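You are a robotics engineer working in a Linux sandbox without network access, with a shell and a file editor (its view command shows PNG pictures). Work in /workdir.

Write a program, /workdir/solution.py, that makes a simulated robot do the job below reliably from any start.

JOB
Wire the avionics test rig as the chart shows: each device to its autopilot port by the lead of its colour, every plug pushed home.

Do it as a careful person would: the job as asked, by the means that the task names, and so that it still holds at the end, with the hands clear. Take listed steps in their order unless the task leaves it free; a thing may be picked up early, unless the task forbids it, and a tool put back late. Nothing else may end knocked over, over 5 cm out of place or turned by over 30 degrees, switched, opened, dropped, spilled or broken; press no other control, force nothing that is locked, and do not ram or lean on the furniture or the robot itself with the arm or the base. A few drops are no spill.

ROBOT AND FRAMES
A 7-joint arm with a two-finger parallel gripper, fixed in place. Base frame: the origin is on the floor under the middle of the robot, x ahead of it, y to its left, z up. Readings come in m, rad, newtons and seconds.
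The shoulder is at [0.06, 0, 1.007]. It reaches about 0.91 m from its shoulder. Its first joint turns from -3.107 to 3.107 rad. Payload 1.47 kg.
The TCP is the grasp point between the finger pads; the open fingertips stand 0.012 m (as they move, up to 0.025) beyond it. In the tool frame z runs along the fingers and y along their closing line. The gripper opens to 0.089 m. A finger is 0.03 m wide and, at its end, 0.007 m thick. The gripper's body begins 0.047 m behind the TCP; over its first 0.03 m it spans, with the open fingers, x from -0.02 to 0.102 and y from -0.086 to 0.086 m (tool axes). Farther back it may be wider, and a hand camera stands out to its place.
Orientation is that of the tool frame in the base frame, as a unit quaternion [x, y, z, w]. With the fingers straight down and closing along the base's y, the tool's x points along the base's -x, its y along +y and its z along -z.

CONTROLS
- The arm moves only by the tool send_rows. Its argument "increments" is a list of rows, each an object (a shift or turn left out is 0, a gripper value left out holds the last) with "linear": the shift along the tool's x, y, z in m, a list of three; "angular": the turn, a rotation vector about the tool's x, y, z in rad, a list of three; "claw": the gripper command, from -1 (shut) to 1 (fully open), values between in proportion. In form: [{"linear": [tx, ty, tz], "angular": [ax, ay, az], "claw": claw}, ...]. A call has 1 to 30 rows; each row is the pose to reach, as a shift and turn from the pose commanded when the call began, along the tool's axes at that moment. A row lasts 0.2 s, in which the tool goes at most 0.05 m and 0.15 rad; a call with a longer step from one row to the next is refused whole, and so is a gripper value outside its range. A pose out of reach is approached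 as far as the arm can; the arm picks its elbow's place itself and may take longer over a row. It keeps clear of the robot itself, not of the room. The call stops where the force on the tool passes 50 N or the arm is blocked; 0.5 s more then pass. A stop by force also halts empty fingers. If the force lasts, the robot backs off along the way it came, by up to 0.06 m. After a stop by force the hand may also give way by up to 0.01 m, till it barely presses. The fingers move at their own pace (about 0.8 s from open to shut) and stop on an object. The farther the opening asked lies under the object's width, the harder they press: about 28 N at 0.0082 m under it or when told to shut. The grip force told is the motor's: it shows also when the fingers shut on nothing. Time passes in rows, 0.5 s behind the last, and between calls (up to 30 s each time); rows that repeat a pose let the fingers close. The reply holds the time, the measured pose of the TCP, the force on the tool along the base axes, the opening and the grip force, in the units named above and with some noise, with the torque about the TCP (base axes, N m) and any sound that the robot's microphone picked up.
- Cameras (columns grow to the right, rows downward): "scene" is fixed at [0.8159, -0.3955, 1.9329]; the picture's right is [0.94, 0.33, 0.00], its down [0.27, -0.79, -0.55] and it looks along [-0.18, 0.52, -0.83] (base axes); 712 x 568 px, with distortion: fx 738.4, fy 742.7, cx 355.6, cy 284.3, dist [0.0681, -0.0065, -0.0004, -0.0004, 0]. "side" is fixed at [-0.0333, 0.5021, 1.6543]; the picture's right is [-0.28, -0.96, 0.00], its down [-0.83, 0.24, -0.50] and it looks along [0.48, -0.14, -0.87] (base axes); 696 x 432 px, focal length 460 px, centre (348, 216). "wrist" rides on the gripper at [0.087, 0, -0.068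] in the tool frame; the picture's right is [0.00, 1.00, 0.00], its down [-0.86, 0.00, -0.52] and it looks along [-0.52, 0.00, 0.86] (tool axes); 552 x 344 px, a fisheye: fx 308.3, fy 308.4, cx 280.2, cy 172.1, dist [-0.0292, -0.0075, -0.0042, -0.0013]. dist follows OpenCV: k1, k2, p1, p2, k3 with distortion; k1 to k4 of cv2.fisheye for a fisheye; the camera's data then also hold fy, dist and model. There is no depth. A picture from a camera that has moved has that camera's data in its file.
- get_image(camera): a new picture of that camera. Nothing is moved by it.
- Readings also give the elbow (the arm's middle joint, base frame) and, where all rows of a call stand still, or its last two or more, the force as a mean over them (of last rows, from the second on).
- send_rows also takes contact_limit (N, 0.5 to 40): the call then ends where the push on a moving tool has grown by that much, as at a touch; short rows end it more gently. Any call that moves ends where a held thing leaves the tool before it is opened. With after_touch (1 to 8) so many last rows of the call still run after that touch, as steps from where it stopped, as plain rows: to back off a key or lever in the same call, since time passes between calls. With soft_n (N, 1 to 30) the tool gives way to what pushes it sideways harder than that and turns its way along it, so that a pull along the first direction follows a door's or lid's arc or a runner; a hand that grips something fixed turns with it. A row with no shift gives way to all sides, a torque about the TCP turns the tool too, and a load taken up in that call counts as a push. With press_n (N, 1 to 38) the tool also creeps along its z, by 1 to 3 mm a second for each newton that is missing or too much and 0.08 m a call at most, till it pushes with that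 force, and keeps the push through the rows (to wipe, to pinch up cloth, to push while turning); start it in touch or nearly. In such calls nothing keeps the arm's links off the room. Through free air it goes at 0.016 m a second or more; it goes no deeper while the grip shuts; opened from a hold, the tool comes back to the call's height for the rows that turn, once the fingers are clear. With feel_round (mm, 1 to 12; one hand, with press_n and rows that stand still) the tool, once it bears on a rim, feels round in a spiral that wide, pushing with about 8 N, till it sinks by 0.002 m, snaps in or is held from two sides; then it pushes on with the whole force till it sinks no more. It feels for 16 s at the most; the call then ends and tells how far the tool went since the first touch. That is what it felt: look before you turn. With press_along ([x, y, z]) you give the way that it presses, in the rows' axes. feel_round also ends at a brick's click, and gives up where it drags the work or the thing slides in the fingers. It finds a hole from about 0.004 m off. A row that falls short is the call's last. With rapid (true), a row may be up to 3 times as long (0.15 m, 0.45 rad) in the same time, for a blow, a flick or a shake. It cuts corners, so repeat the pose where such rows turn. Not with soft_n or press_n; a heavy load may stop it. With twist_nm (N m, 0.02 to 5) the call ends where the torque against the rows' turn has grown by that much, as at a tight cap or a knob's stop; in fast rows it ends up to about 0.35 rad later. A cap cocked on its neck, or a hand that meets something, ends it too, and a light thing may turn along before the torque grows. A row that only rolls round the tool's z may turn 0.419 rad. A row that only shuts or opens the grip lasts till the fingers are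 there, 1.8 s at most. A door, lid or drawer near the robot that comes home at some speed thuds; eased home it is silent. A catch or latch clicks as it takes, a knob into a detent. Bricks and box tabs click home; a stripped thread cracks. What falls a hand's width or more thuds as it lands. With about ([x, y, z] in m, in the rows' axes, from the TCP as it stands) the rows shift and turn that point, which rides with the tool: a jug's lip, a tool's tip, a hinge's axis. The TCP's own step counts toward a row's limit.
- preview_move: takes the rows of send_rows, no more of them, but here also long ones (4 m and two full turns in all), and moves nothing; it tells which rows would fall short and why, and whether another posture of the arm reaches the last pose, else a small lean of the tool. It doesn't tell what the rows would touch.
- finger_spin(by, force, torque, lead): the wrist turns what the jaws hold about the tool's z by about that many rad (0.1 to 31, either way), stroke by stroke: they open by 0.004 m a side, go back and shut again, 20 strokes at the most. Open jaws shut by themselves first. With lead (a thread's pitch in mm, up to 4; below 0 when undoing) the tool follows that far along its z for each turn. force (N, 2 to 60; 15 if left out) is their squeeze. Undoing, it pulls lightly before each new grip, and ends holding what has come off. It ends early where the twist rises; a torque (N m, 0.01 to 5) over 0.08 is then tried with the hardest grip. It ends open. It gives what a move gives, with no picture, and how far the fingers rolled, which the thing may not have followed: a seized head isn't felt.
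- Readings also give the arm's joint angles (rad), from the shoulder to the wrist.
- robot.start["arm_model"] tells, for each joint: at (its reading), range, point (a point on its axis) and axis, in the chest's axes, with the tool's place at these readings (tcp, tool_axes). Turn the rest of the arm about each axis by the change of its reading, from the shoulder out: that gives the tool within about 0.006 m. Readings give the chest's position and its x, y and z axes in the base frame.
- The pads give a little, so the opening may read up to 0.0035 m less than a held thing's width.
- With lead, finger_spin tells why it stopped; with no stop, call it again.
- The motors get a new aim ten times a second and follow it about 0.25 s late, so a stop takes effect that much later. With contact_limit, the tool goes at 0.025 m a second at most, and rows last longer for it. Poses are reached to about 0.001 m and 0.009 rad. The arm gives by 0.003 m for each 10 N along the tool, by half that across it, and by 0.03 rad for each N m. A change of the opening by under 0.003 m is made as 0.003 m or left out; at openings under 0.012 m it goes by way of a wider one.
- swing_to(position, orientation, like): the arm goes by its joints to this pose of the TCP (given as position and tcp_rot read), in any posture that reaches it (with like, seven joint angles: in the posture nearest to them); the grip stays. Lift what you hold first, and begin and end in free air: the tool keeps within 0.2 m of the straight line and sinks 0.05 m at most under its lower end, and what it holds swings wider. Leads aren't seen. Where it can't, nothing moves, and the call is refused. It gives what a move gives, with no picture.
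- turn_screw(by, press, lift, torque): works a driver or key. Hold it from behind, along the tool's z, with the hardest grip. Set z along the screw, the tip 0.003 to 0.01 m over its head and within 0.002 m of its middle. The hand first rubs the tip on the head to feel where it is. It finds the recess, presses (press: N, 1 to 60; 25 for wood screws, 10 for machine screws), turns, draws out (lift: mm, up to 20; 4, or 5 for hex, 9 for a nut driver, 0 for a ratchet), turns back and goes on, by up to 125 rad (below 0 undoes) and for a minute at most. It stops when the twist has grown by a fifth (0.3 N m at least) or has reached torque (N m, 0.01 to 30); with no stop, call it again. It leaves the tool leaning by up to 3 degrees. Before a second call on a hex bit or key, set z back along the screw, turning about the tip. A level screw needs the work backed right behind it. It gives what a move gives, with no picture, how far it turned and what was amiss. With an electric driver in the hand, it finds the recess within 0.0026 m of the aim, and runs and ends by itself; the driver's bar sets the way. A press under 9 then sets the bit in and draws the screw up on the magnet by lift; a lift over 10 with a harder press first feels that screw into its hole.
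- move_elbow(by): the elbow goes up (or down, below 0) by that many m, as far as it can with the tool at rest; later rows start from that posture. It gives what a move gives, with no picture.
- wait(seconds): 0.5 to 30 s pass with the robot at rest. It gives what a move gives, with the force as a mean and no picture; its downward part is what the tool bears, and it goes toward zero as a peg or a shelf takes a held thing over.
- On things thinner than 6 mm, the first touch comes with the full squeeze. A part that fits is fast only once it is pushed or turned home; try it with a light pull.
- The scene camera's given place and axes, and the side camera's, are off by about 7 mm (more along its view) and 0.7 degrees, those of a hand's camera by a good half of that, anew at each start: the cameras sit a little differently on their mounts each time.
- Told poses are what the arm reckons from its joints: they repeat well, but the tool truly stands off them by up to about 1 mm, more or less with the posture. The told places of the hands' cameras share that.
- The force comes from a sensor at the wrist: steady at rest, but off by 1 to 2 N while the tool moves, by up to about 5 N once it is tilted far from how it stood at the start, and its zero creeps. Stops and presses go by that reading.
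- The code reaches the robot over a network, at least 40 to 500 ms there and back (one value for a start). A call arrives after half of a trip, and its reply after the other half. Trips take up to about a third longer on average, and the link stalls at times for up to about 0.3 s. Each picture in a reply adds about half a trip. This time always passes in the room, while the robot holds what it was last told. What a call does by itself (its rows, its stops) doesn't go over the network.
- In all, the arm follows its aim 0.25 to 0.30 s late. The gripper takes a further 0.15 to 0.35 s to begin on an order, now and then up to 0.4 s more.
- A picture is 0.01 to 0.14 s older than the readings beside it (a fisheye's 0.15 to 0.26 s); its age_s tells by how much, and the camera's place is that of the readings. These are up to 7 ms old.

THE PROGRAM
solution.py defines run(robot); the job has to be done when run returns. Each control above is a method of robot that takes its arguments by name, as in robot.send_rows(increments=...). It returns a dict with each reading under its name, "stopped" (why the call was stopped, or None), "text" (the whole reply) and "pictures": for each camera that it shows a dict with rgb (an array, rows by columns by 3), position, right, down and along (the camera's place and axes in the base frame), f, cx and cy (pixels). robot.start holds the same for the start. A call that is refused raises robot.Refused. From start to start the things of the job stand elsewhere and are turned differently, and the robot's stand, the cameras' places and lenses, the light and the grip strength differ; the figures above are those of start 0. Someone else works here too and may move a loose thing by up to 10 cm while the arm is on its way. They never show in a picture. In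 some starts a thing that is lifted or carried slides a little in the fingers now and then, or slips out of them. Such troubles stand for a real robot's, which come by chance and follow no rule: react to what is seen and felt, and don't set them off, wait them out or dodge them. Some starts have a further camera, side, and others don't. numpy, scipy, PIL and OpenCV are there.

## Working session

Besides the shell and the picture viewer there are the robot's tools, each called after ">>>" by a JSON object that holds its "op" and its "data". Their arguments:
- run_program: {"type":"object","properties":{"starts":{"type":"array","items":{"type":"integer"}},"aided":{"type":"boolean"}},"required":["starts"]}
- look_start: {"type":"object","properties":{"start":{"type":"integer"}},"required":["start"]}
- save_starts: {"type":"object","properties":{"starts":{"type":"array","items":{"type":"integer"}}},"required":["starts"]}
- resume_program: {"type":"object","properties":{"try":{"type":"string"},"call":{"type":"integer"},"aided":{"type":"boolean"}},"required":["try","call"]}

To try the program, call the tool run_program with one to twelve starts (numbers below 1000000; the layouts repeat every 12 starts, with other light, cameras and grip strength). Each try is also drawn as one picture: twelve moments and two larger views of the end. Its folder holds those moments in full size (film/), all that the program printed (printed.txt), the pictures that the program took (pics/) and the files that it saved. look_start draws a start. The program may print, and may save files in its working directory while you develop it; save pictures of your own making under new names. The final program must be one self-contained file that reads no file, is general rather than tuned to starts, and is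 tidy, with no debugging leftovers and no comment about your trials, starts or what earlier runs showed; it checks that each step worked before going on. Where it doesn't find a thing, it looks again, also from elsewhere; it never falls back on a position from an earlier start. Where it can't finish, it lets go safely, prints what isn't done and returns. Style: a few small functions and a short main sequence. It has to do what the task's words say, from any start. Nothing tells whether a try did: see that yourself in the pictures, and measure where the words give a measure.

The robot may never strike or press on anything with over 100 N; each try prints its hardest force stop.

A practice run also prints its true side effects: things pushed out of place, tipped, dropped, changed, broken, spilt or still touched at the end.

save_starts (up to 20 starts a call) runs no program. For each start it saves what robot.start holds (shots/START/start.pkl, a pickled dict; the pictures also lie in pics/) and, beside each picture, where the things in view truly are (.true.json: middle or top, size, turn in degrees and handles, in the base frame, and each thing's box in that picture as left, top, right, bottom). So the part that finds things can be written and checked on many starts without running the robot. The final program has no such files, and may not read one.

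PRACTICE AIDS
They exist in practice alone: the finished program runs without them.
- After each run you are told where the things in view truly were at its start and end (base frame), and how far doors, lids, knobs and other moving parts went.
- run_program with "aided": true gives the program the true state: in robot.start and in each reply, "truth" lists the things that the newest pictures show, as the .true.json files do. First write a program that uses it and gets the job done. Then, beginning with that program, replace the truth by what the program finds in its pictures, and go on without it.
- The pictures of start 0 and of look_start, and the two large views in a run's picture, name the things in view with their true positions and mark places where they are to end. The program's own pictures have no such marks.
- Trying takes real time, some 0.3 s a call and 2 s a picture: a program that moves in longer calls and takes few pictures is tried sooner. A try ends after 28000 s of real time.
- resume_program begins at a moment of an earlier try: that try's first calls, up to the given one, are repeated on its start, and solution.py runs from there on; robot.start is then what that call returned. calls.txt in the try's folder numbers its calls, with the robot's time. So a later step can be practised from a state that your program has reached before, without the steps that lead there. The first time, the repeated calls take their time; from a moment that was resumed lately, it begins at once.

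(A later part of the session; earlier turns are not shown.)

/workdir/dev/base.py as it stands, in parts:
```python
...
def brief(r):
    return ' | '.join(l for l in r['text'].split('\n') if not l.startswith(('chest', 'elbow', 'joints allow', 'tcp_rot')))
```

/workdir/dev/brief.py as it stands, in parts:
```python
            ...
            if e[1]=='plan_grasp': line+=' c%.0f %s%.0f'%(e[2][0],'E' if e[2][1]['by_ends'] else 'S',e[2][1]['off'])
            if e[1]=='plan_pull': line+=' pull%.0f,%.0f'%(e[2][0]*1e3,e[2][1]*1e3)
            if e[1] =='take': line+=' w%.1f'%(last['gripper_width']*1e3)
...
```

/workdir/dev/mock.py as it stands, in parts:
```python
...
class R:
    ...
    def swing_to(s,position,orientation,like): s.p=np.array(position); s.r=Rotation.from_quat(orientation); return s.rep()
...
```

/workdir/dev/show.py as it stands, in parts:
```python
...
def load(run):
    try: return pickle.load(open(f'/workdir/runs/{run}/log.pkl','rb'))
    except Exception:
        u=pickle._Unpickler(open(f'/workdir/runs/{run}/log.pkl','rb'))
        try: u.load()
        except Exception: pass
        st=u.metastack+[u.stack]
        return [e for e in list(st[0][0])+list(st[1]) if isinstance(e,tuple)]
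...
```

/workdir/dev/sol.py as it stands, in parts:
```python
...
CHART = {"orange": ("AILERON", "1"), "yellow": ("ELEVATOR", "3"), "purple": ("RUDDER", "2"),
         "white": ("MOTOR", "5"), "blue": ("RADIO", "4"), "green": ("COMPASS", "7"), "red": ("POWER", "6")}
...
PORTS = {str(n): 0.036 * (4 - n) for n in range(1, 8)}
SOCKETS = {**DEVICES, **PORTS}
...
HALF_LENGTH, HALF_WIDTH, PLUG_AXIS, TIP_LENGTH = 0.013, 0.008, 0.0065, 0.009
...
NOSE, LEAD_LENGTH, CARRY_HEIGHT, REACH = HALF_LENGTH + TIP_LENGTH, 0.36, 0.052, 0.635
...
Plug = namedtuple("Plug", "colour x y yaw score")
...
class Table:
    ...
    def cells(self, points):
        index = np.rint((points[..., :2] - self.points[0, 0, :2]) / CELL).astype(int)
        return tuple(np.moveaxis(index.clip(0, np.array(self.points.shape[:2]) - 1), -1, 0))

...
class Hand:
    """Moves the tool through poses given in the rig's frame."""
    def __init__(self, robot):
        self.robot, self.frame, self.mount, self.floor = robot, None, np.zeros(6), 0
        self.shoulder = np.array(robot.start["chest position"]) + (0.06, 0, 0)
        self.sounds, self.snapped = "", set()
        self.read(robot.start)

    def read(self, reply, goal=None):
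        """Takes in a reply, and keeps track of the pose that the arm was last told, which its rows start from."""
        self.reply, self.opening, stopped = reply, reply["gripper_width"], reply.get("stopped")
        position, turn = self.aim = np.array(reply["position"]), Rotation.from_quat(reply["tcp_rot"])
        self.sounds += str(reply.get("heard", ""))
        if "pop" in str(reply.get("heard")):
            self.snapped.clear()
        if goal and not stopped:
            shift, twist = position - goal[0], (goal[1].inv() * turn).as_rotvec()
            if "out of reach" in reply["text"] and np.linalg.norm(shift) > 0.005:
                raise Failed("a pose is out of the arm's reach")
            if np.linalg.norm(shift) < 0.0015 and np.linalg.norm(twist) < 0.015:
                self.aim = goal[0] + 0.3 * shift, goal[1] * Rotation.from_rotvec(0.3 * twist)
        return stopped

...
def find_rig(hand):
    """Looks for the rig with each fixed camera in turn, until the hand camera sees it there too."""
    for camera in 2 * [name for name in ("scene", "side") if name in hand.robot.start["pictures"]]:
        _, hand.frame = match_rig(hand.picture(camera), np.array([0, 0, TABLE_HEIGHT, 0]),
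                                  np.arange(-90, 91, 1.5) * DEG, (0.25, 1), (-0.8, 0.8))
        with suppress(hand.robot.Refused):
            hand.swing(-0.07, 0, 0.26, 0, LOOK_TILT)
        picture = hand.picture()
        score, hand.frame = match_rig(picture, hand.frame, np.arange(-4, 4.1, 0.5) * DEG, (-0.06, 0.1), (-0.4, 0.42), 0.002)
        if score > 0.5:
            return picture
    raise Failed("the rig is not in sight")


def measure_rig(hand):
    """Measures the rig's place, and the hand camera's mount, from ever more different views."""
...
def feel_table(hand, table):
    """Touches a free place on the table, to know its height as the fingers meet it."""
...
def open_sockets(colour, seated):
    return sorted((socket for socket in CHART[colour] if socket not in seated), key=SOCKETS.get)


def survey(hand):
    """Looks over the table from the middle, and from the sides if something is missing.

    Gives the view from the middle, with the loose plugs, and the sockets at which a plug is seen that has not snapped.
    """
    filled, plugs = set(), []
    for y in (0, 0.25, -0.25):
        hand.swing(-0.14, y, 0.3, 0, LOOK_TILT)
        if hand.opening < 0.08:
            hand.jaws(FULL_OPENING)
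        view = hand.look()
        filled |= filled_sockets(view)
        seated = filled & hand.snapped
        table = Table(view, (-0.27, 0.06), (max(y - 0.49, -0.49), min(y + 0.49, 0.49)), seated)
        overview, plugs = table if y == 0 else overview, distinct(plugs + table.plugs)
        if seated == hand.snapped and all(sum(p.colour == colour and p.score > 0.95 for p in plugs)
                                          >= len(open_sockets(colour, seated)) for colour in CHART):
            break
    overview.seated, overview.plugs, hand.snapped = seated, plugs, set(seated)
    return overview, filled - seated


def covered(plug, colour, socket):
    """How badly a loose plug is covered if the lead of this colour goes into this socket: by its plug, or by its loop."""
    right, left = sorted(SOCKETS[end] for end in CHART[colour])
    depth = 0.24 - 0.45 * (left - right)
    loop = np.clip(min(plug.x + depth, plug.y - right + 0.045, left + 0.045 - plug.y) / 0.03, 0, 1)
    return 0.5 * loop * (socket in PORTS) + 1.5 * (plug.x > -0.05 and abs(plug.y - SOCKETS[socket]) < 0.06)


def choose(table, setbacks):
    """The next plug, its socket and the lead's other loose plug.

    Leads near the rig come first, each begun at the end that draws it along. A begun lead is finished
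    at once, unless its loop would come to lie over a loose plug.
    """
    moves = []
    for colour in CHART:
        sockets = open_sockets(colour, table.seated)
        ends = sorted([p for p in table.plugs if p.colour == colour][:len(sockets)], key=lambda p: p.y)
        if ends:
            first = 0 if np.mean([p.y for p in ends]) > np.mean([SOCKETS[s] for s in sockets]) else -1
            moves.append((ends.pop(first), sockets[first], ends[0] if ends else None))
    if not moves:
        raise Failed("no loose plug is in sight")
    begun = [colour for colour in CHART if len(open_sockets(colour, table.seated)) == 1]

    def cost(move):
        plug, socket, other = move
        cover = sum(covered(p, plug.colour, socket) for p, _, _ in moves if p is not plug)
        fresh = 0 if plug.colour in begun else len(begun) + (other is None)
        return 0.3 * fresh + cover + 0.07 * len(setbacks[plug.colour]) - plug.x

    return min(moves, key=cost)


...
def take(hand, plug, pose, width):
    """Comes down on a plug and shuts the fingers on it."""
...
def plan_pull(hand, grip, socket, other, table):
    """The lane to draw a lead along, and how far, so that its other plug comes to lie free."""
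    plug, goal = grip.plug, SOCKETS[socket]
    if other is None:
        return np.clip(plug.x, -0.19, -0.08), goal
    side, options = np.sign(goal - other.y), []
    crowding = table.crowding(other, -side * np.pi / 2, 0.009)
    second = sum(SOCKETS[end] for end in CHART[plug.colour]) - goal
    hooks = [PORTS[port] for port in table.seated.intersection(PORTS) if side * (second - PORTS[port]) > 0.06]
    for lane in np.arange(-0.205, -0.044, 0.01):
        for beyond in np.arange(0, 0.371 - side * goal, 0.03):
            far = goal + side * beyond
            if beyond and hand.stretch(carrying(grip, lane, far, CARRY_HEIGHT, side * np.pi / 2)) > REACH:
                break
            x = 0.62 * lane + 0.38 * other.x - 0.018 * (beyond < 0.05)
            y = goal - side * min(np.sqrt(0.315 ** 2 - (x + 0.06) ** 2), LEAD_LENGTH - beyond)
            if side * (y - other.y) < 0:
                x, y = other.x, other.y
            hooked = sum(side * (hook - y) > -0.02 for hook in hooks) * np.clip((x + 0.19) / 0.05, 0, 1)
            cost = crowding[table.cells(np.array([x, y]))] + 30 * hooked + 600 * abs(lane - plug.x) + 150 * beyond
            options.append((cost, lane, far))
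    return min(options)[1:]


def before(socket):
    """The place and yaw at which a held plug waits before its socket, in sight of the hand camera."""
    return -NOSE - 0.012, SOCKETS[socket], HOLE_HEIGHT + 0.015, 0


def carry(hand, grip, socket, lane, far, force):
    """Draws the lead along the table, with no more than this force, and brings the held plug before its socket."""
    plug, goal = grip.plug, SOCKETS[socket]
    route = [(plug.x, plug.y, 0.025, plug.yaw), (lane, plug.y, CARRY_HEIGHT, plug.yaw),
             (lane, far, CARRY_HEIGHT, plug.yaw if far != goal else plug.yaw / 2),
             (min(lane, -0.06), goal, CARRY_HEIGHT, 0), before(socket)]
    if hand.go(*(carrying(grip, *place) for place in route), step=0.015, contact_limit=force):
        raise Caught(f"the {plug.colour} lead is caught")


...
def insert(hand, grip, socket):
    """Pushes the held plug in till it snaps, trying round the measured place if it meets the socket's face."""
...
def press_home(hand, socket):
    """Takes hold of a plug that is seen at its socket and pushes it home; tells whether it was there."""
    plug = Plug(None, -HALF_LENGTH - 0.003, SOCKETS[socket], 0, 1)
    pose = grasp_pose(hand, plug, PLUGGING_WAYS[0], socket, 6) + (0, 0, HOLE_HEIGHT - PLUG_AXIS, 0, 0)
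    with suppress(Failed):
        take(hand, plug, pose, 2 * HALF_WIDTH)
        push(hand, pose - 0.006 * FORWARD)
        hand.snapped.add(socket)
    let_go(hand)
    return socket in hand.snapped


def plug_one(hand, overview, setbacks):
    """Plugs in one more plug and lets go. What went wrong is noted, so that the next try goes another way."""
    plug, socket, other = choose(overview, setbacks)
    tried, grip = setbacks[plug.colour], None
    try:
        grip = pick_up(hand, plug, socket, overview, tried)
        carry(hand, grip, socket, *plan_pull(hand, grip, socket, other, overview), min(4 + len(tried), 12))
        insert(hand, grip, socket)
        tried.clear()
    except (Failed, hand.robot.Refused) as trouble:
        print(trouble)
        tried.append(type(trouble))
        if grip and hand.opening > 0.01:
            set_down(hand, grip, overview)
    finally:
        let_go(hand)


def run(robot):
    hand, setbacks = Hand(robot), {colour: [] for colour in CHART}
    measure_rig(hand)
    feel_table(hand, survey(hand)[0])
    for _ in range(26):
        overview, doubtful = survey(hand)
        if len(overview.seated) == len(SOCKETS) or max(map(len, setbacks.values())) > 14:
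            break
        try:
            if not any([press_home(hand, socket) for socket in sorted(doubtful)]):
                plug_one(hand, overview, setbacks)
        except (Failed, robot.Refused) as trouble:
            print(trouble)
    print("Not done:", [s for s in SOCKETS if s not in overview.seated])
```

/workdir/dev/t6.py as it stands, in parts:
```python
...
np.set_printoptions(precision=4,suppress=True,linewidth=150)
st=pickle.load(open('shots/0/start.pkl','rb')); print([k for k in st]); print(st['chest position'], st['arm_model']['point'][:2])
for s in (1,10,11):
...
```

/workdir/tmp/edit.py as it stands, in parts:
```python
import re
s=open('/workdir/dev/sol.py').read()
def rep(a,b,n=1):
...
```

```bash
cd /workdir; python - <<'E'
s=open('dev/sol.py').read()
def rep(a,b):
    global s
    assert s.count(a)==1,(s.count(a),a); s=s.replace(a,b)
rep('''def covered(plug, colour, socket):
    """How badly a loose plug is covered if the lead of this colour goes into this socket: by its plug, or by its loop."""
    right, left = sorted(SOCKETS[end] for end in CHART[colour])
    depth = 0.24 - 0.45 * (left - right)
    loop = np.clip(min(plug.x + depth, plug.y - right + 0.045, left + 0.045 - plug.y) / 0.03, 0, 1)
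    return 0.5 * loop * (socket in PORTS) + 1.5 * (plug.x > -0.05 and abs(plug.y - SOCKETS[socket]) < 0.06)
''','''def traps(socket, colour):
    """Whether a loop from this port could fence in the second plug of a lead that is too short to go round it."""
    out, back = (abs(SOCKETS[socket] - SOCKETS[end]) for end in CHART[colour])
    return socket in PORTS and out < 0.31 and out + back > 0.37


def hindrance(plug, colour, socket):
    """How badly a loose plug is hindered if the lead of this colour goes into this socket: by its plug, or by its loop."""
    right, left = sorted(SOCKETS[end] for end in CHART[colour])
    depth = 0.24 - 0.45 * (left - right)
    covered = np.clip(min(plug.x + depth, plug.y - right + 0.045, left + 0.045 - plug.y) / 0.03, 0, 1)
    trapped = traps(socket, plug.colour) and plug.x > -depth - 0.02
    beside = plug.x > -0.05 and abs(plug.y - SOCKETS[socket]) < 0.06
    return 0.5 * covered * (socket in PORTS) + 1.5 * beside + 2 * trapped
''')
rep('''    at once, unless its loop would come to lie over a loose plug.''','''    at once, unless its loop would hinder another lead.''')
rep('''        cover = sum(covered(p, plug.colour, socket) for p, _, _ in moves if p is not plug)
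        fresh = 0 if plug.colour in begun else len(begun) + (other is None)
        return 0.3 * fresh + cover + 0.07 * len(setbacks[plug.colour]) - plug.x
''','''        harm = sum(hindrance(p, plug.colour, socket) for p, _, _ in moves if p is not plug)
        fresh = 0 if plug.colour in begun else 0.1 + 0.2 * len(begun) + 0.3 * (other is None)
        return fresh + harm + 0.07 * len(setbacks[plug.colour]) - plug.x
''')
rep('''    """The lane to draw a lead along, and how far, so that its other plug comes to lie free."""
    plug, goal = grip.plug, SOCKETS[socket]
    if other is None:
        return np.clip(plug.x, -0.19, -0.08), goal
    side, options = np.sign(goal - other.y), []
    crowding = table.crowding(other, -side * np.pi / 2, 0.009)
    second = sum(SOCKETS[end] for end in CHART[plug.colour]) - goal
    hooks = [PORTS[port] for port in table.seated.intersection(PORTS) if side * (second - PORTS[port]) > 0.06]
''','''    """The places (x, y, yaw) by way of which the held plug draws its lead, so that a loose other plug comes to lie free."""
    plug, goal = grip.plug, SOCKETS[socket]
    if other is None:
        return [(min(plug.x, -0.08), plug.y, plug.yaw), (-0.08, goal, plug.yaw / 2), (-0.06, goal, 0)]
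    side, options = np.sign(goal - other.y), []
    crowding = table.crowding(other, -side * np.pi / 2, 0.009)
    fences = [SOCKETS[port] for port in table.seated if traps(port, plug.colour)]
''')
rep('''            hooked = sum(side * (hook - y) > -0.02 for hook in hooks) * np.clip((x + 0.19) / 0.05, 0, 1)
            cost = crowding[table.cells(np.array([x, y]))] + 30 * hooked + 600 * abs(lane - plug.x) + 150 * beyond
            options.append((cost, lane, far))
    return min(options)[1:]
''','''            fenced = sum(side * (fence - y) > -0.02 for fence in fences) * np.clip((x + 0.19) / 0.05, 0, 1)
            cost = crowding[table.cells(np.array([x, y]))] + 100 * fenced + 600 * abs(lane - plug.x) + 150 * beyond
            options.append((cost, lane, far, plug.yaw if beyond else plug.yaw / 2))
    _, lane, far, yaw = min(options)
    return [(lane, plug.y, plug.yaw), (lane, far, yaw), (min(lane, -0.06), goal, 0)]
''')
rep('''def carry(hand, grip, socket, lane, far, force):
    """Draws the lead along the table, with no more than this force, and brings the held plug before its socket."""
    plug, goal = grip.plug, SOCKETS[socket]
    route = [(plug.x, plug.y, 0.025, plug.yaw), (lane, plug.y, CARRY_HEIGHT, plug.yaw),
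             (lane, far, CARRY_HEIGHT, plug.yaw if far != goal else plug.yaw / 2),
             (min(lane, -0.06), goal, CARRY_HEIGHT, 0), before(socket)]
''','''def carry(hand, grip, socket, places, force):
    """Draws the lead along the table, with no more than this force, and brings the held plug before its socket."""
    plug = grip.plug
    route = [(plug.x, plug.y, 0.025, plug.yaw), *((x, y, CARRY_HEIGHT, yaw) for x, y, yaw in places), before(socket)]
''')
rep('''*plan_pull(hand, grip, socket, other, overview), min(4 + len(tried), 12))''','''plan_pull(hand, grip, socket, other, overview), min(4 + len(tried), 9))''')
rep('''        self.sounds, self.snapped = "", set()
''','''        self.sounds, self.snapped, self.pops = "", set(), 0
''')
rep('''        self.sounds += str(reply.get("heard", ""))
        if "pop" in str(reply.get("heard")):
            self.snapped.clear()
''','''        self.sounds += str(reply.get("heard"))
        self.pops += str(reply.get("heard")).count("pop")
''')
rep('''        if seated == hand.snapped and all(sum(p.colour == colour and p.score > 0.95 for p in plugs)
                                          >= len(open_sockets(colour, seated)) for colour in CHART):
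            break
    overview.seated, overview.plugs, hand.snapped = seated, plugs, set(seated)
    return overview, filled - seated
''','''        if seated == hand.snapped and all(sum(p.colour == colour and p.score > 0.95 for p in plugs)
                                          >= len(open_sockets(colour, seated)) for colour in CHART):
            break
    hand.snapped = set() if hand.pops > len(hand.snapped - seated) else set(seated)
    overview.seated, overview.plugs, hand.pops = seated, plugs, 0
    return overview, filled - hand.snapped
''')
rep('''    Gives the view from the middle, with the loose plugs, and the sockets at which a plug is seen that has not snapped.
''','''    Gives the view from the middle, with the loose plugs, and the sockets whose plugs may not be home: those
    that were not heard to snap, or all of them after a pop that no empty socket explains.
''')
i=s.index('def run(robot):')
s=s[:i]+'''def prepare(hand):
    """Measures the rig and feels for the table."""
    measure_rig(hand)
    feel_table(hand, survey(hand)[0])
    return True


def advance(hand, setbacks):
    """Looks over the work and does the next step of it; tells whether none was left."""
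    overview, doubtful = survey(hand)
    if len(hand.snapped) == len(SOCKETS):
        return True
    if not any([press_home(hand, socket) for socket in sorted(doubtful)]):
        plug_one(hand, overview, setbacks)
    return False


def repeat(tries, step, hand, *args):
    """Repeats a step till it tells that it is done, also after a failure; tells whether it came to that."""
    for _ in range(tries):
        try:
            if step(hand, *args):
                return True
        except (Failed, hand.robot.Refused) as trouble:
            print(trouble)
    return False


def run(robot):
    hand = Hand(robot)
    if repeat(3, prepare, hand) and repeat(40, advance, hand, {colour: [] for colour in CHART}):
        print("All leads are plugged in.")
    else:
        print("Not plugged in:", ", ".join(socket for socket in SOCKETS if socket not in hand.snapped))
'''
open('dev/sol.py','w').write(s)
b=open('dev/brief.py').read()
b=b.replace("line+=' pull%.0f,%.0f'%(e[2][0]*1e3,e[2][1]*1e3)","line+=' pull%.0f,%.0f'%tuple(1e3*v for v in (e[2] if len(e[2])==2 else e[2][1][:2]))")
open('dev/brief.py','w').write(b)
E
cat > dev/order.py <<'E'
import sys; sys.path.insert(0,'/workdir/dev')
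from sv import *
import sol, sol_v4
for n in range(12,24):
    log=load('012_start%d'%n)
    plugs0=[Plug(**p) for p in [e for e in log if e[0]=='out' and e[1]=='survey'][1][2][0][0]]
    for M in (sol_v4,sol):
        class T: pass
        t=T(); t.plugs=list(plugs0); t.seated=set(); seq=[]
        while len(t.seated)<14:
            try: p,s,o=M.choose(t,{c:[] for c in CHART})
            except Exception: break
            seq.append(s[:3]); t.seated.add(s); t.plugs.remove(p)
            if o is not None:
                t.plugs.remove(o); side=np.sign(SOCKETS[s]-o.y); x=np.clip(0.62*p.x+0.38*o.x-0.018,-0.2,-0.06)
                y=SOCKETS[s]-side*np.sqrt(0.315**2-(x+0.06)**2)
                t.plugs.append(o._replace(x=x,y=y) if side*(y-o.y)>0 else o)
            elif len(sol.open_sockets(p.colour,t.seated))==1:
                t.plugs.append(p._replace(x=-0.08,y=SOCKETS[s]-np.sign(SOCKETS[s])*0.31))
        print(n,M.__name__[3:].ljust(4),' '.join(seq))
E
python dev/order.py
```

```text
12 _v4  ELE COM 7 3 POW 6 AIL 1 5 MOT RUD 2 RAD 4
12      ELE COM 7 3 POW 6 AIL 1 5 MOT RUD 2 RAD 4
13 _v4  COM 7 AIL 1 POW 6 ELE 3 5 MOT RAD 4 RUD 2
13      COM 7 AIL 1 POW 6 ELE 3 5 MOT RAD 4 RUD 2
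14 _v4  ELE COM 7 3 5 MOT AIL 1 RAD 4 RUD 2 POW 6
14      ELE COM 7 3 5 MOT AIL RAD 1 4 RUD 2 POW 6
15 _v4  COM 7 ELE POW 6 3 AIL 1 5 MOT RUD 2 RAD 4
15      COM 7 ELE POW 6 3 AIL 1 5 MOT RUD 2 RAD 4
16 _v4  ELE COM 7 POW 3 6 5 MOT AIL 1 RAD 4 RUD 2
16      ELE COM 7 POW 3 6 5 MOT AIL 1 RAD 4 RUD 2
17 _v4  COM 7 ELE POW 6 3 AIL 1 5 MOT RUD 2 RAD 4
17      COM 7 ELE POW 6 3 AIL 1 5 MOT RUD 2 RAD 4
18 _v4  COM ELE 7 3 POW 6 5 MOT AIL 1 RAD 4 RUD 2
18      COM ELE 7 3 POW 6 5 MOT AIL 1 RAD 4 RUD 2
19 _v4  ELE POW 3 COM 6 7 AIL 1 5 MOT RUD 2 RAD 4
19      ELE POW COM 7 6 3 AIL 1 5 MOT RUD 2 RAD 4
20 _v4  POW ELE 6 COM 7 3 AIL 1 5 MOT RAD 4 RUD 2
20      POW ELE 6 COM 7 3 AIL 1 5 MOT RAD 4 RUD 2
21 _v4  ELE COM 7 POW 3 6 RAD 4 5 MOT AIL 1 RUD 2
21      ELE COM 7 POW 3 6 RAD 4 5 MOT AIL 1 RUD 2
22 _v4  POW AIL 1 COM 7 6 ELE 3 5 MOT RAD 4 RUD 2
22      POW AIL 1 COM 7 6 ELE 3 5 MOT RAD 4 RUD 2
23 _v4  COM 7 ELE 3 POW 6 AIL 1 5 MOT RAD 4 RUD 2
23      COM 7 ELE 3 POW 6 AIL 1 5 MOT RAD 4 RUD 2
```

```bash
cd /workdir; python - <<'E'
s=open('dev/sol.py').read()
def rep(a,b):
    global s
    assert s.count(a)==1,(s.count(a),a); s=s.replace(a,b)
rep('''    for camera in 2 * [name for name in ("scene", "side") if name in hand.robot.start["pictures"]]:
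''','''    start = hand.robot.start
    for camera in 2 * [name for name in ("scene", "side") if name in start["pictures"]]:
        if hand.frame is not None:
            hand.read(hand.robot.swing_to(position=list(start["position"]), orientation=list(start["tcp_rot"])))
''')
rep('''    with suppress(Failed):
        take(hand, plug, pose, 2 * HALF_WIDTH)''','''    with suppress(Failed, hand.robot.Refused):
        take(hand, plug, pose, 2 * HALF_WIDTH)''')
open('dev/sol.py','w').write(s)
import pickle
d=pickle.load(open('shots/0/start.pkl','rb')) if __import__('os').path.exists('shots/0/start.pkl') else None
print({k:type(v) for k,v in d.items()} if d else None)
E
python -m pyflakes dev/sol.py 2>&1 | head; cat dev/sol.py dev/hook.py > solution.py; python -c "import runpy; runpy.run_path('solution.py')"
```

```text
{'stopped': <class 'NoneType'>, 'text': <class 'str'>, 'time_s': <class 'float'>, 'position': <class 'list'>, 'tcp_rot': <class 'list'>, 'wrist_force': <class 'list'>, 'torque': <class 'list'>, 'gripper_width': <class 'float'>, 'finger_force': <class 'float'>, 'joint angles': <class 'list'>, 'elbow': <class 'list'>, 'chest position': <class 'list'>, 'chest axes': <class 'list'>, 'pictures': <class 'dict'>, 'arm_model': <class 'dict'>}
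python3.13: No module named pyflakes
```

```bash
cd /workdir; sed -i 's/position=list(start\["position"\]), orientation=list(start\["tcp_rot"\])/position=start["position"], orientation=start["tcp_rot"]/' dev/sol.py; cat dev/sol.py dev/hook.py > solution.py; cp dev/sol.py dev/sol_v5.py; grep -n "tcp_rot\"\])" dev/sol.py
```

```text
348:        position, turn = self.aim = np.array(reply["position"]), Rotation.from_quat(reply["tcp_rot"])
374:        x, y, z = (spin(-self.frame[3]) @ Rotation.from_quat(self.reply["tcp_rot"]).as_matrix()).T
459:            hand.read(hand.robot.swing_to(position=start["position"], orientation=start["tcp_rot"]))
```

>>> {"op": "run_program", "data": {"starts": [24,25,26,27,28,29,30,31,32,33,34,35], "aided": false}}

```text
start 24: the program ran to its end; ended at 768 s after 317 calls; force stops 0; side effects: none; picture: runs/013_start24/film.png
truly, at the start (base frame, m): orange lead middle [0.664, 0.128, 0.732]; orange plug middle [0.542, 0.259, 0.736], turned 43.0 degrees; orange plug middle [0.785, -0.004, 0.736], turned -137.0 degrees; yellow lead middle [0.671, 0.258, 0.732]; yellow plug middle [0.568, 0.404, 0.736], turned 35.0 degrees; yellow plug middle [0.775, 0.112, 0.736], turned -145.0 degrees; purple lead middle [0.618, 0.115, 0.732]; purple plug middle [0.493, 0.244, 0.736], turned 44.0 degrees; purple plug middle [0.741, -0.014, 0.736], turned -136.0 degrees; white lead middle [0.365, 0.435, 0.732]; white plug middle [0.24, 0.564, 0.736], turned 44.0 degrees; white plug middle [0.49, 0.307, 0.736], turned -136.0 degrees; blue lead middle [0.291, 0.455, 0.732]; blue plug middle [0.172, 0.588, 0.736], turned 42.0 degrees; blue plug middle [0.411, 0.321, 0.736], turned -138.0 degrees; green lead middle [0.481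, 0.444, 0.732]
truly, at the end (base frame, m): orange lead middle [0.378, 0.495, 0.745]; orange plug middle [0.355, 0.631, 0.76], turned -45.0 degrees; orange plug middle [0.512, 0.474, 0.76], turned -45.0 degrees; yellow lead middle [0.427, 0.453, 0.743]; yellow plug middle [0.393, 0.591, 0.76], turned -44.0 degrees; yellow plug middle [0.563, 0.423, 0.76], turned -46.0 degrees; purple lead middle [0.416, 0.442, 0.744]; purple plug middle [0.433, 0.553, 0.76], turned -46.0 degrees; purple plug middle [0.537, 0.448, 0.76], turned -45.0 degrees; white lead middle [0.482, 0.386, 0.743]; white plug middle [0.472, 0.514, 0.76], turned -45.0 degrees; white plug middle [0.613, 0.371, 0.76], turned -45.0 degrees; blue lead middle [0.581, 0.278, 0.745]; blue plug middle [0.589, 0.397, 0.76], turned -45.0 degrees; blue plug middle [0.705, 0.281, 0.76], turned -45.0 degrees; green lead middle [0.633, 0.226, 0.742]
All leads are plugged in.
real 3891

start 25: the program ran to its end; ended at 694 s after 320 calls; force stops 0; side effects: none; picture: runs/013_start25/film.png
truly, at the start (base frame, m): orange lead middle [0.748, 0.13, 0.732]; orange plug middle [0.61, 0.245, 0.736], turned 50.0 degrees; orange plug middle [0.886, 0.016, 0.736], turned -130.0 degrees; yellow lead middle [0.669, 0.095, 0.732]; yellow plug middle [0.549, 0.228, 0.736], turned 42.0 degrees; yellow plug middle [0.79, -0.037, 0.736], turned -138.0 degrees; purple lead middle [0.616, 0.04, 0.732]; purple plug middle [0.48, 0.158, 0.736], turned 49.0 degrees; purple plug middle [0.751, -0.077, 0.736], turned -131.0 degrees; white lead middle [0.334, 0.381, 0.732]; white plug middle [0.208, 0.508, 0.736], turned 45.0 degrees; white plug middle [0.461, 0.254, 0.736], turned -135.0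 degrees; blue lead middle [0.295, 0.363, 0.732]; blue plug middle [0.166, 0.487, 0.736], turned 46.0 degrees; blue plug middle [0.424, 0.238, 0.736], turned -134.0 degrees; green lead middle [0.453, 0.432, 0.732]
truly, at the end (base frame, m): orange lead middle [0.38, 0.425, 0.743]; orange plug middle [0.355, 0.56, 0.76], turned -45.0 degrees; orange plug middle [0.512, 0.403, 0.76], turned -45.0 degrees; yellow lead middle [0.428, 0.382, 0.744]; yellow plug middle [0.394, 0.521, 0.76], turned -45.0 degrees; yellow plug middle [0.563, 0.352, 0.76], turned -45.0 degrees; purple lead middle [0.416, 0.369, 0.745]; purple plug middle [0.433, 0.482, 0.76], turned -45.0 degrees; purple plug middle [0.537, 0.377, 0.761], turned -45.0 degrees; white lead middle [0.482, 0.315, 0.744]; white plug middle [0.472, 0.443, 0.76], turned -45.0 degrees; white plug middle [0.614, 0.301, 0.76], turned -45.0 degrees; blue lead middle [0.579, 0.209, 0.745]; blue plug middle [0.589, 0.327, 0.76], turned -45.0 degrees; blue plug middle [0.705, 0.21, 0.76], turned -45.0 degrees; green lead middle [0.629, 0.16, 0.742]
something is in the way at the green plug
All leads are plugged in.
real 3605

start 26: the program ran to its end; ended at 45 s after 17 calls; force stops 0; side effects: none; picture: runs/013_start26/film.png
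truly, at the start (base frame, m): orange lead middle [0.556, -0.276, 0.732]; orange plug middle [0.552, -0.096, 0.736], turned 1.0 degrees; orange plug middle [0.559, -0.455, 0.736], turned -179.0 degrees; yellow lead middle [0.673, -0.239, 0.732]; yellow plug middle [0.671, -0.059, 0.736], turned 1.0 degrees; yellow plug middle [0.675, -0.418, 0.736], turned -179.0 degrees; purple lead middle [0.51, -0.283, 0.732]; purple plug middle [0.509, -0.104, 0.736], turned 0.0 degrees; purple plug middle [0.511, -0.462, 0.736], turned -180.0 degrees; white lead middle [0.641, 0.12, 0.733]; white plug middle [0.675, 0.296, 0.736], turned -11.0 degrees; white plug middle [0.607, -0.056, 0.736], turned 169.0 degrees; blue lead middle [0.548, 0.179, 0.733]; blue plug middle [0.544, 0.357, 0.736], turned 0.0 degrees; blue plug middle [0.549, 0.001, 0.736], turned 178.0 degrees; green lead middle [0.645, 0.19, 0.733]
truly, at the end (base frame, m): orange lead middle [0.556, -0.276, 0.732]; orange plug middle [0.552, -0.096, 0.736], turned 1.0 degrees; orange plug middle [0.559, -0.455, 0.736], turned -179.0 degrees; yellow lead middle [0.673, -0.239, 0.732]; yellow plug middle [0.671, -0.059, 0.736], turned 1.0 degrees; yellow plug middle [0.675, -0.418, 0.736], turned -179.0 degrees; purple lead middle [0.51, -0.283, 0.732]; purple plug middle [0.509, -0.104, 0.736], turned 0.0 degrees; purple plug middle [0.511, -0.462, 0.736], turned -180.0 degrees; white lead middle [0.641, 0.12, 0.733]; white plug middle [0.675, 0.296, 0.736], turned -11.0 degrees; white plug middle [0.607, -0.056, 0.736], turned 169.0 degrees; blue lead middle [0.548, 0.179, 0.733]; blue plug middle [0.544, 0.357, 0.736], turned 0.0 degrees; blue plug middle [0.549, 0.001, 0.736], turned 178.0 degrees; green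 lead middle [0.645, 0.19, 0.733]
the rig's labels are not where they were
the rig's labels are not where they were
the rig's labels are not where they were
Not plugged in: AILERON, ELEVATOR, RUDDER, MOTOR, RADIO, COMPASS, POWER, 1, 2, 3, 4, 5, 6, 7
real 137

start 27: the program ran to its end; ended at 916 s after 360 calls; force stops 0; side effects: none; picture: runs/013_start27/film.png
truly, at the start (base frame, m): orange lead middle [0.413, -0.257, 0.732]; orange plug middle [0.414, -0.078, 0.736], turned 0.0 degrees; orange plug middle [0.412, -0.436, 0.736], turned 180.0 degrees; yellow lead middle [0.507, -0.279, 0.732]; yellow plug middle [0.481, -0.102, 0.736], turned 8.0 degrees; yellow plug middle [0.532, -0.457, 0.736], turned -172.0 degrees; purple lead middle [0.362, -0.265, 0.732]; purple plug middle [0.357, -0.085, 0.736], turned 2.0 degrees; purple plug middle [0.367, -0.444, 0.736], turned -178.0 degrees; white lead middle [0.414, 0.195, 0.732]; white plug middle [0.422, 0.374, 0.736], turned -3.0 degrees; white plug middle [0.406, 0.016, 0.736], turned 177.0 degrees; blue lead middle [0.352, 0.163, 0.732]; blue plug middle [0.358, 0.342, 0.736], turned -2.0 degrees; blue plug middle [0.346, -0.017, 0.736], turned 178.0 degrees; green lead middle [0.532, 0.086, 0.732]
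truly, at the end (base frame, m): orange lead middle [0.468, 0.183, 0.744]; orange plug middle [0.547, 0.295, 0.76], turned -90.0 degrees; orange plug middle [0.547, 0.073, 0.76], turned -90.0 degrees; yellow lead middle [0.474, 0.117, 0.741]; yellow plug middle [0.547, 0.24, 0.76], turned -89.0 degrees; yellow plug middle [0.546, 0.001, 0.76], turned -90.0 degrees; purple lead middle [0.456, 0.118, 0.745]; purple plug middle [0.547, 0.185, 0.76], turned -90.0 degrees; purple plug middle [0.547, 0.037, 0.76], turned -90.0 degrees; white lead middle [0.464, 0.033, 0.744]; white plug middle [0.547, 0.13, 0.76], turned -90.0 degrees; white plug middle [0.547, -0.071, 0.76], turned -90.0 degrees; blue lead middle [0.457, -0.114, 0.746]; blue plug middle [0.547, -0.035, 0.76], turned -90.0 degrees; blue plug middle [0.547, -0.2, 0.76], turned -90.0 degrees; green lead middle [0.459, -0.183, 0.742]
the yellow plug does not lie right in the fingers
the yellow plug does not lie right in the fingers
the red lead is caught
All leads are plugged in.
real 4231

start 28: the program ran to its end; ended at 762 s after 333 calls; force stops 0; side effects: none; picture: runs/013_start28/film.png
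truly, at the start (base frame, m): orange lead middle [0.504, -0.21, 0.732]; orange plug middle [0.506, -0.031, 0.736], turned -1.0 degrees; orange plug middle [0.502, -0.389, 0.736], turned 179.0 degrees; yellow lead middle [0.638, -0.21, 0.732]; yellow plug middle [0.649, -0.031, 0.736], turned -3.0 degrees; yellow plug middle [0.628, -0.389, 0.736], turned 177.0 degrees; purple lead middle [0.456, -0.221, 0.732]; purple plug middle [0.454, -0.041, 0.736], turned 1.0 degrees; purple plug middle [0.458, -0.4, 0.736], turned -179.0 degrees; white lead middle [0.518, 0.242, 0.732]; white plug middle [0.516, 0.421, 0.736], turned 0.0 degrees; white plug middle [0.519, 0.063, 0.736], turned -180.0 degrees; blue lead middle [0.458, 0.197, 0.732]; blue plug middle [0.446, 0.376, 0.736], turned 4.0 degrees; blue plug middle [0.471, 0.018, 0.736], turned -176.0 degrees; green lead middle [0.64, 0.232, 0.732]
truly, at the end (base frame, m): orange lead middle [0.567, 0.232, 0.744]; orange plug middle [0.646, 0.345, 0.76], turned -89.0 degrees; orange plug middle [0.647, 0.123, 0.76], turned -90.0 degrees; yellow lead middle [0.573, 0.168, 0.744]; yellow plug middle [0.647, 0.29, 0.76], turned -89.0 degrees; yellow plug middle [0.647, 0.052, 0.76], turned -90.0 degrees; purple lead middle [0.555, 0.167, 0.745]; purple plug middle [0.647, 0.235, 0.76], turned -90.0 degrees; purple plug middle [0.647, 0.087, 0.76], turned -90.0 degrees; white lead middle [0.562, 0.083, 0.744]; white plug middle [0.646, 0.18, 0.76], turned -90.0 degrees; white plug middle [0.646, -0.021, 0.76], turned -91.0 degrees; blue lead middle [0.557, -0.06, 0.745]; blue plug middle [0.647, 0.015, 0.76], turned -90.0 degrees; blue plug middle [0.647, -0.15, 0.76], turned -90.0 degrees; green lead middle [0.559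, -0.134, 0.742]
All leads are plugged in.
real 3848

start 29: the program ran to its end; ended at 790 s after 377 calls; force stops 0; side effects: none; picture: runs/013_start29/film.png
truly, at the start (base frame, m): orange lead middle [0.419, -0.172, 0.732]; orange plug middle [0.419, 0.008, 0.736], turned 0.0 degrees; orange plug middle [0.42, -0.351, 0.736], turned -180.0 degrees; yellow lead middle [0.482, -0.165, 0.732]; yellow plug middle [0.489, 0.014, 0.736], turned -2.0 degrees; yellow plug middle [0.475, -0.344, 0.736], turned 178.0 degrees; purple lead middle [0.357, -0.157, 0.732]; purple plug middle [0.36, 0.022, 0.736], turned -1.0 degrees; purple plug middle [0.354, -0.336, 0.736], turned 179.0 degrees; white lead middle [0.418, 0.287, 0.732]; white plug middle [0.419, 0.466, 0.736], turned 0.0 degrees; white plug middle [0.417, 0.107, 0.736], turned 180.0 degrees; blue lead middle [0.346, 0.287, 0.732]; blue plug middle [0.345, 0.466, 0.736], turned 0.0 degrees; blue plug middle [0.347, 0.108, 0.736], turned -180.0 degrees; green lead middle [0.519, 0.268, 0.732]
truly, at the end (base frame, m): orange lead middle [0.468, 0.282, 0.744]; orange plug middle [0.547, 0.395, 0.76], turned -90.0 degrees; orange plug middle [0.547, 0.173, 0.76], turned -90.0 degrees; yellow lead middle [0.473, 0.219, 0.743]; yellow plug middle [0.547, 0.34, 0.76], turned -90.0 degrees; yellow plug middle [0.547, 0.102, 0.76], turned -91.0 degrees; purple lead middle [0.456, 0.217, 0.745]; purple plug middle [0.547, 0.285, 0.76], turned -90.0 degrees; purple plug middle [0.547, 0.137, 0.76], turned -90.0 degrees; white lead middle [0.464, 0.132, 0.744]; white plug middle [0.547, 0.23, 0.76], turned -90.0 degrees; white plug middle [0.547, 0.029, 0.76], turned -90.0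 degrees; blue lead middle [0.457, -0.013, 0.746]; blue plug middle [0.547, 0.065, 0.76], turned -90.0 degrees; blue plug middle [0.547, -0.1, 0.76], turned -90.0 degrees; green lead middle [0.461, -0.084, 0.743]
All leads are plugged in.
real 4026

start 30: the program ran to its end; ended at 958 s after 431 calls; force stops 0; side effects: none; picture: runs/013_start30/film.png
truly, at the start (base frame, m): orange lead middle [0.177, -0.541, 0.732]; orange plug middle [0.302, -0.412, 0.736], turned -44.0 degrees; orange plug middle [0.053, -0.669, 0.736], turned 136.0 degrees; yellow lead middle [0.238, -0.643, 0.732]; yellow plug middle [0.371, -0.523, 0.736], turned -48.0 degrees; yellow plug middle [0.104, -0.763, 0.736], turned 132.0 degrees; purple lead middle [0.139, -0.52, 0.732]; purple plug middle [0.261, -0.388, 0.736], turned -43.0 degrees; purple plug middle [0.018, -0.651, 0.736], turned 137.0 degrees; white lead middle [0.478, -0.237, 0.732]; white plug middle [0.603, -0.108, 0.736], turned -44.0 degrees; white plug middle [0.353, -0.365, 0.736], turned 136.0 degrees; blue lead middle [0.47, -0.182, 0.732]; blue plug middle [0.593, -0.052, 0.736], turned -43.0 degrees; blue plug middle [0.347, -0.313, 0.736], turned 137.0 degrees; green lead middle [0.606, -0.305, 0.732]
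truly, at the end (base frame, m): orange lead middle [0.529, -0.275, 0.744]; orange plug middle [0.666, -0.249, 0.76], turned -135.0 degrees; orange plug middle [0.509, -0.406, 0.76], turned -135.0 degrees; yellow lead middle [0.491, -0.322, 0.739]; yellow plug middle [0.626, -0.287, 0.76], turned -133.0 degrees; yellow plug middle [0.458, -0.457, 0.759], turned -135.0 degrees; purple lead middle [0.47, -0.315, 0.742]; purple plug middle [0.588, -0.327, 0.76], turned -135.0 degrees; purple plug middle [0.484, -0.431, 0.76], turned -135.0 degrees; white lead middle [0.42, -0.376, 0.745]; white plug middle [0.549, -0.366, 0.76], turned -135.0 degrees; white plug middle [0.407, -0.508, 0.76], turned -135.0 degrees; blue lead middle [0.317, -0.472, 0.744]; blue plug middle [0.433, -0.483, 0.76], turned -135.0 degrees; blue plug middle [0.316, -0.599, 0.76], turned -135.0 degrees; green lead middle [0.264, -0.523, 0.742]
the green plug does not lie right in the fingers
the red plug is hemmed in
something is in the way at the red plug
something is in the way at the red plug
the orange lead is caught
something is in the way at the red plug
All leads are plugged in.
real 4603

start 31: the program ran to its end; ended at 828 s after 356 calls; force stops 0; side effects: none; picture: runs/013_start31/film.png
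truly, at the start (base frame, m): orange lead middle [0.599, 0.128, 0.732]; orange plug middle [0.471, 0.253, 0.736], turned 45.0 degrees; orange plug middle [0.726, 0.002, 0.736], turned -135.0 degrees; yellow lead middle [0.683, 0.231, 0.732]; yellow plug middle [0.544, 0.355, 0.736], turned 52.0 degrees; yellow plug middle [0.828, 0.136, 0.736], turned -128.0 degrees; purple lead middle [0.555, 0.109, 0.732]; purple plug middle [0.425, 0.233, 0.736], turned 46.0 degrees; purple plug middle [0.684, -0.015, 0.736], turned -134.0 degrees; white lead middle [0.277, 0.452, 0.732]; white plug middle [0.151, 0.58, 0.736], turned 45.0 degrees; white plug middle [0.403, 0.325, 0.736], turned -135.0 degrees; blue lead middle [0.223, 0.431, 0.732]; blue plug middle [0.107, 0.567, 0.736], turned 41.0 degrees; blue plug middle [0.341, 0.295, 0.736], turned -139.0 degrees; green lead middle [0.403, 0.458, 0.732]
truly, at the end (base frame, m): orange lead middle [0.308, 0.495, 0.745]; orange plug middle [0.284, 0.631, 0.76], turned -45.0 degrees; orange plug middle [0.441, 0.474, 0.761], turned -45.0 degrees; yellow lead middle [0.371, 0.451, 0.743]; yellow plug middle [0.323, 0.592, 0.76], turned -45.0 degrees; yellow plug middle [0.492, 0.423, 0.76], turned -45.0 degrees; purple lead middle [0.345, 0.441, 0.744]; purple plug middle [0.362, 0.553, 0.76], turned -45.0 degrees; purple plug middle [0.467, 0.449, 0.76], turned -45.0 degrees; white lead middle [0.411, 0.386, 0.743]; white plug middle [0.401, 0.514, 0.76], turned -45.0 degrees; white plug middle [0.543, 0.372, 0.76], turned -45.0 degrees; blue lead middle [0.509, 0.278, 0.745]; blue plug middle [0.518, 0.397, 0.76], turned -45.0 degrees; blue plug middle [0.635, 0.281, 0.76], turned -45.0 degrees; green lead middle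 [0.563, 0.226, 0.744]
All leads are plugged in.
real 3935

start 32: the program ran to its end; ended at 799 s after 342 calls; force stops 0; side effects: none; picture: runs/013_start32/film.png
truly, at the start (base frame, m): orange lead middle [0.56, -0.268, 0.732]; orange plug middle [0.568, -0.089, 0.736], turned -3.0 degrees; orange plug middle [0.552, -0.447, 0.736], turned 177.0 degrees; yellow lead middle [0.7, -0.284, 0.732]; yellow plug middle [0.688, -0.102, 0.736], turned 8.0 degrees; yellow plug middle [0.738, -0.457, 0.736], turned -172.0 degrees; purple lead middle [0.506, -0.288, 0.732]; purple plug middle [0.497, -0.109, 0.736], turned 3.0 degrees; purple plug middle [0.516, -0.467, 0.736], turned -177.0 degrees; white lead middle [0.563, 0.177, 0.732]; white plug middle [0.562, 0.356, 0.736], turned 0.0 degrees; white plug middle [0.565, -0.002, 0.736], turned -180.0 degrees; blue lead middle [0.498, 0.193, 0.732]; blue plug middle [0.498, 0.372, 0.736], turned 0.0 degrees; blue plug middle [0.498, 0.014, 0.736], turned 180.0 degrees; green lead middle [0.687, 0.203, 0.732]
truly, at the end (base frame, m): orange lead middle [0.618, 0.182, 0.743]; orange plug middle [0.697, 0.295, 0.76], turned -90.0 degrees; orange plug middle [0.696, 0.073, 0.76], turned -90.0 degrees; yellow lead middle [0.627, 0.108, 0.743]; yellow plug middle [0.697, 0.24, 0.76], turned -90.0 degrees; yellow plug middle [0.697, 0.001, 0.76], turned -91.0 degrees; purple lead middle [0.605, 0.117, 0.745]; purple plug middle [0.697, 0.185, 0.76], turned -90.0 degrees; purple plug middle [0.697, 0.037, 0.76], turned -90.0 degrees; white lead middle [0.614, 0.032, 0.744]; white plug middle [0.697, 0.13, 0.76], turned -90.0 degrees; white plug middle [0.697, -0.071, 0.76], turned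 -90.0 degrees; blue lead middle [0.608, -0.11, 0.745]; blue plug middle [0.697, -0.035, 0.76], turned -90.0 degrees; blue plug middle [0.697, -0.2, 0.76], turned -90.0 degrees; green lead middle [0.613, -0.176, 0.744]
All leads are plugged in.
real 3799

start 33: the program ran to its end; ended at 1386 s after 697 calls; force stops 0; side effects: none; picture: runs/013_start33/film.png
truly, at the start (base frame, m): orange lead middle [0.553, -0.273, 0.732]; orange plug middle [0.55, -0.093, 0.736], turned 1.0 degrees; orange plug middle [0.556, -0.452, 0.736], turned -179.0 degrees; yellow lead middle [0.631, -0.244, 0.732]; yellow plug middle [0.666, -0.068, 0.736], turned -11.0 degrees; yellow plug middle [0.597, -0.42, 0.736], turned 169.0 degrees; purple lead middle [0.515, -0.249, 0.732]; purple plug middle [0.51, -0.069, 0.736], turned 2.0 degrees; purple plug middle [0.521, -0.428, 0.736], turned -178.0 degrees; white lead middle [0.561, 0.187, 0.732]; white plug middle [0.558, 0.366, 0.736], turned 1.0 degrees; white plug middle [0.564, 0.008, 0.736], turned -179.0 degrees; blue lead middle [0.559, 0.116, 0.737]; blue plug middle [0.539, 0.295, 0.736], turned 8.0 degrees; blue plug middle [0.59, -0.059, 0.736], turned -172.0 degrees; green lead middle [0.672, 0.211, 0.732]
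truly, at the end (base frame, m): orange lead middle [0.658, 0.14, 0.755]; orange plug middle [0.697, 0.294, 0.76], turned -86.0 degrees; orange plug middle [0.697, 0.072, 0.76], turned -86.0 degrees; yellow lead middle [0.625, 0.12, 0.741]; yellow plug middle [0.697, 0.24, 0.76], turned -90.0 degrees; yellow plug middle [0.697, 0.001, 0.76], turned -90.0 degrees; purple lead middle [0.606, 0.116, 0.744]; purple plug middle [0.697, 0.185, 0.76], turned -90.0 degrees; purple plug middle [0.697, 0.037, 0.76], turned -90.0 degrees; white lead middle [0.611, 0.03, 0.743]; white plug middle [0.697, 0.13, 0.76], turned -90.0 degrees; white plug middle [0.697, -0.071, 0.76], turned -90.0 degrees; blue lead middle [0.641, -0.058, 0.751]; blue plug middle [0.586, -0.023, 0.741], turned 115.0 degrees; blue plug middle [0.697, -0.199, 0.76], turned -94.0 degrees; green lead middle [0.611, -0.185, 0.742]
something is in the way at the green plug
the red plug is hemmed in
something is in the way at the red plug
something is in the way at the red plug
something is in the way at the red plug
something is in the way at the red plug
the blue lead is caught
something is in the way at the blue plug
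the blue plug does not lie right in the fingers
the blue plug does not lie right in the fingers
the blue plug does not lie right in the fingers
the blue plug does not lie right in the fingers
something is in the way at the blue plug
the blue plug does not lie right in the fingers
the blue plug does not lie right in the fingers
something is in the way at the blue plug
something is in the way at the blue plug
something is in the way at the blue plug
the blue plug does not lie right in the fingers
the blue plug does not lie right in the fingers
something is in the way at the blue plug
something is in the way at the blue plug
the blue plug does not lie right in the fingers
the blue plug does not lie right in the fingers
the blue plug does not lie right in the fingers
the blue plug does not lie right in the fingers
the blue plug does not lie right in the fingers
Not plugged in: 4
real 6308

start 34: the program ran to its end; ended at 760 s after 368 calls; force stops 0; side effects: none; picture: runs/013_start34/film.png
truly, at the start (base frame, m): orange lead middle [0.219, -0.5, 0.732]; orange plug middle [0.377, -0.414, 0.736], turned -61.0 degrees; orange plug middle [0.062, -0.585, 0.736], turned 119.0 degrees; yellow lead middle [0.216, -0.504, 0.733]; yellow plug middle [0.323, -0.376, 0.736], turned -58.0 degrees; yellow plug middle [0.114, -0.636, 0.736], turned 123.0 degrees; purple lead middle [0.166, -0.418, 0.732]; purple plug middle [0.298, -0.297, 0.736], turned -48.0 degrees; purple plug middle [0.034, -0.539, 0.736], turned 132.0 degrees; white lead middle [0.514, -0.149, 0.732]; white plug middle [0.64, -0.022, 0.736], turned -45.0 degrees; white plug middle [0.387, -0.275, 0.736], turned 135.0 degrees; blue lead middle [0.48, -0.124, 0.732];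 blue plug middle [0.6, 0.009, 0.736], turned -42.0 degrees; blue plug middle [0.36, -0.257, 0.736], turned 138.0 degrees; green lead middle [0.571, -0.219, 0.732]
truly, at the end (base frame, m): orange lead middle [0.53, -0.204, 0.743]; orange plug middle [0.666, -0.178, 0.76], turned -135.0 degrees; orange plug middle [0.509, -0.335, 0.76], turned -135.0 degrees; yellow lead middle [0.488, -0.252, 0.744]; yellow plug middle [0.627, -0.217, 0.76], turned -134.0 degrees; yellow plug middle [0.458, -0.386, 0.76], turned -135.0 degrees; purple lead middle [0.475, -0.24, 0.745]; purple plug middle [0.589, -0.256, 0.76], turned -135.0 degrees; purple plug middle [0.484, -0.361, 0.76], turned -135.0 degrees; white lead middle [0.419, -0.305, 0.745]; white plug middle [0.548, -0.294, 0.76], turned -135.0 degrees; white plug middle [0.407, -0.437, 0.76], turned -135.0 degrees; blue lead middle [0.312, -0.403, 0.743]; blue plug middle [0.432, -0.411, 0.76], turned -134.0 degrees; blue plug middle [0.315, -0.527, 0.76], turned -136.0 degrees; green lead middle [0.256, -0.459, 0.743]
the plug has slipped out of the fingers
All leads are plugged in.
real 3939

start 35: the program ran to its end; ended at 764 s after 349 calls; force stops 0; side effects: none; picture: runs/013_start35/film.png
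truly, at the start (base frame, m): orange lead middle [0.514, -0.248, 0.732]; orange plug middle [0.518, -0.069, 0.736], turned -1.0 degrees; orange plug middle [0.509, -0.427, 0.736], turned 179.0 degrees; yellow lead middle [0.619, -0.259, 0.732]; yellow plug middle [0.614, -0.079, 0.736], turned 2.0 degrees; yellow plug middle [0.625, -0.438, 0.736], turned -178.0 degrees; purple lead middle [0.459, -0.288, 0.732]; purple plug middle [0.465, -0.109, 0.736], turned -2.0 degrees; purple plug middle [0.452, -0.467, 0.736], turned 178.0 degrees; white lead middle [0.516, 0.198, 0.732]; white plug middle [0.52, 0.377, 0.736], turned -1.0 degrees; white plug middle [0.511, 0.019, 0.736], turned 179.0 degrees; blue lead middle [0.473, 0.154, 0.732]; blue plug middle [0.472, 0.333, 0.736], turned 0.0 degrees; blue plug middle [0.474, -0.025, 0.736], turned -180.0 degrees; green lead middle [0.622, 0.175, 0.732]
truly, at the end (base frame, m): orange lead middle [0.568, 0.183, 0.744]; orange plug middle [0.647, 0.295, 0.76], turned -90.0 degrees; orange plug middle [0.647, 0.074, 0.76], turned -90.0 degrees; yellow lead middle [0.573, 0.117, 0.744]; yellow plug middle [0.647, 0.24, 0.76], turned -89.0 degrees; yellow plug middle [0.647, 0.001, 0.76], turned -90.0 degrees; purple lead middle [0.555, 0.117, 0.745]; purple plug middle [0.647, 0.185, 0.76], turned -90.0 degrees; purple plug middle [0.647, 0.037, 0.76], turned -90.0 degrees; white lead middle [0.564, 0.033, 0.744]; white plug middle [0.647, 0.13, 0.76], turned -90.0 degrees; white plug middle [0.647, -0.071, 0.76], turned -90.0 degrees; blue lead middle [0.559, -0.109, 0.746]; blue plug middle [0.647, -0.035, 0.76], turned -90.0 degrees; blue plug middle [0.647, -0.2, 0.76], turned -90.0 degrees; green lead middle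 [0.554, -0.197, 0.744]
the plug has slipped out of the fingers
All leads are plugged in.
real 3695
```

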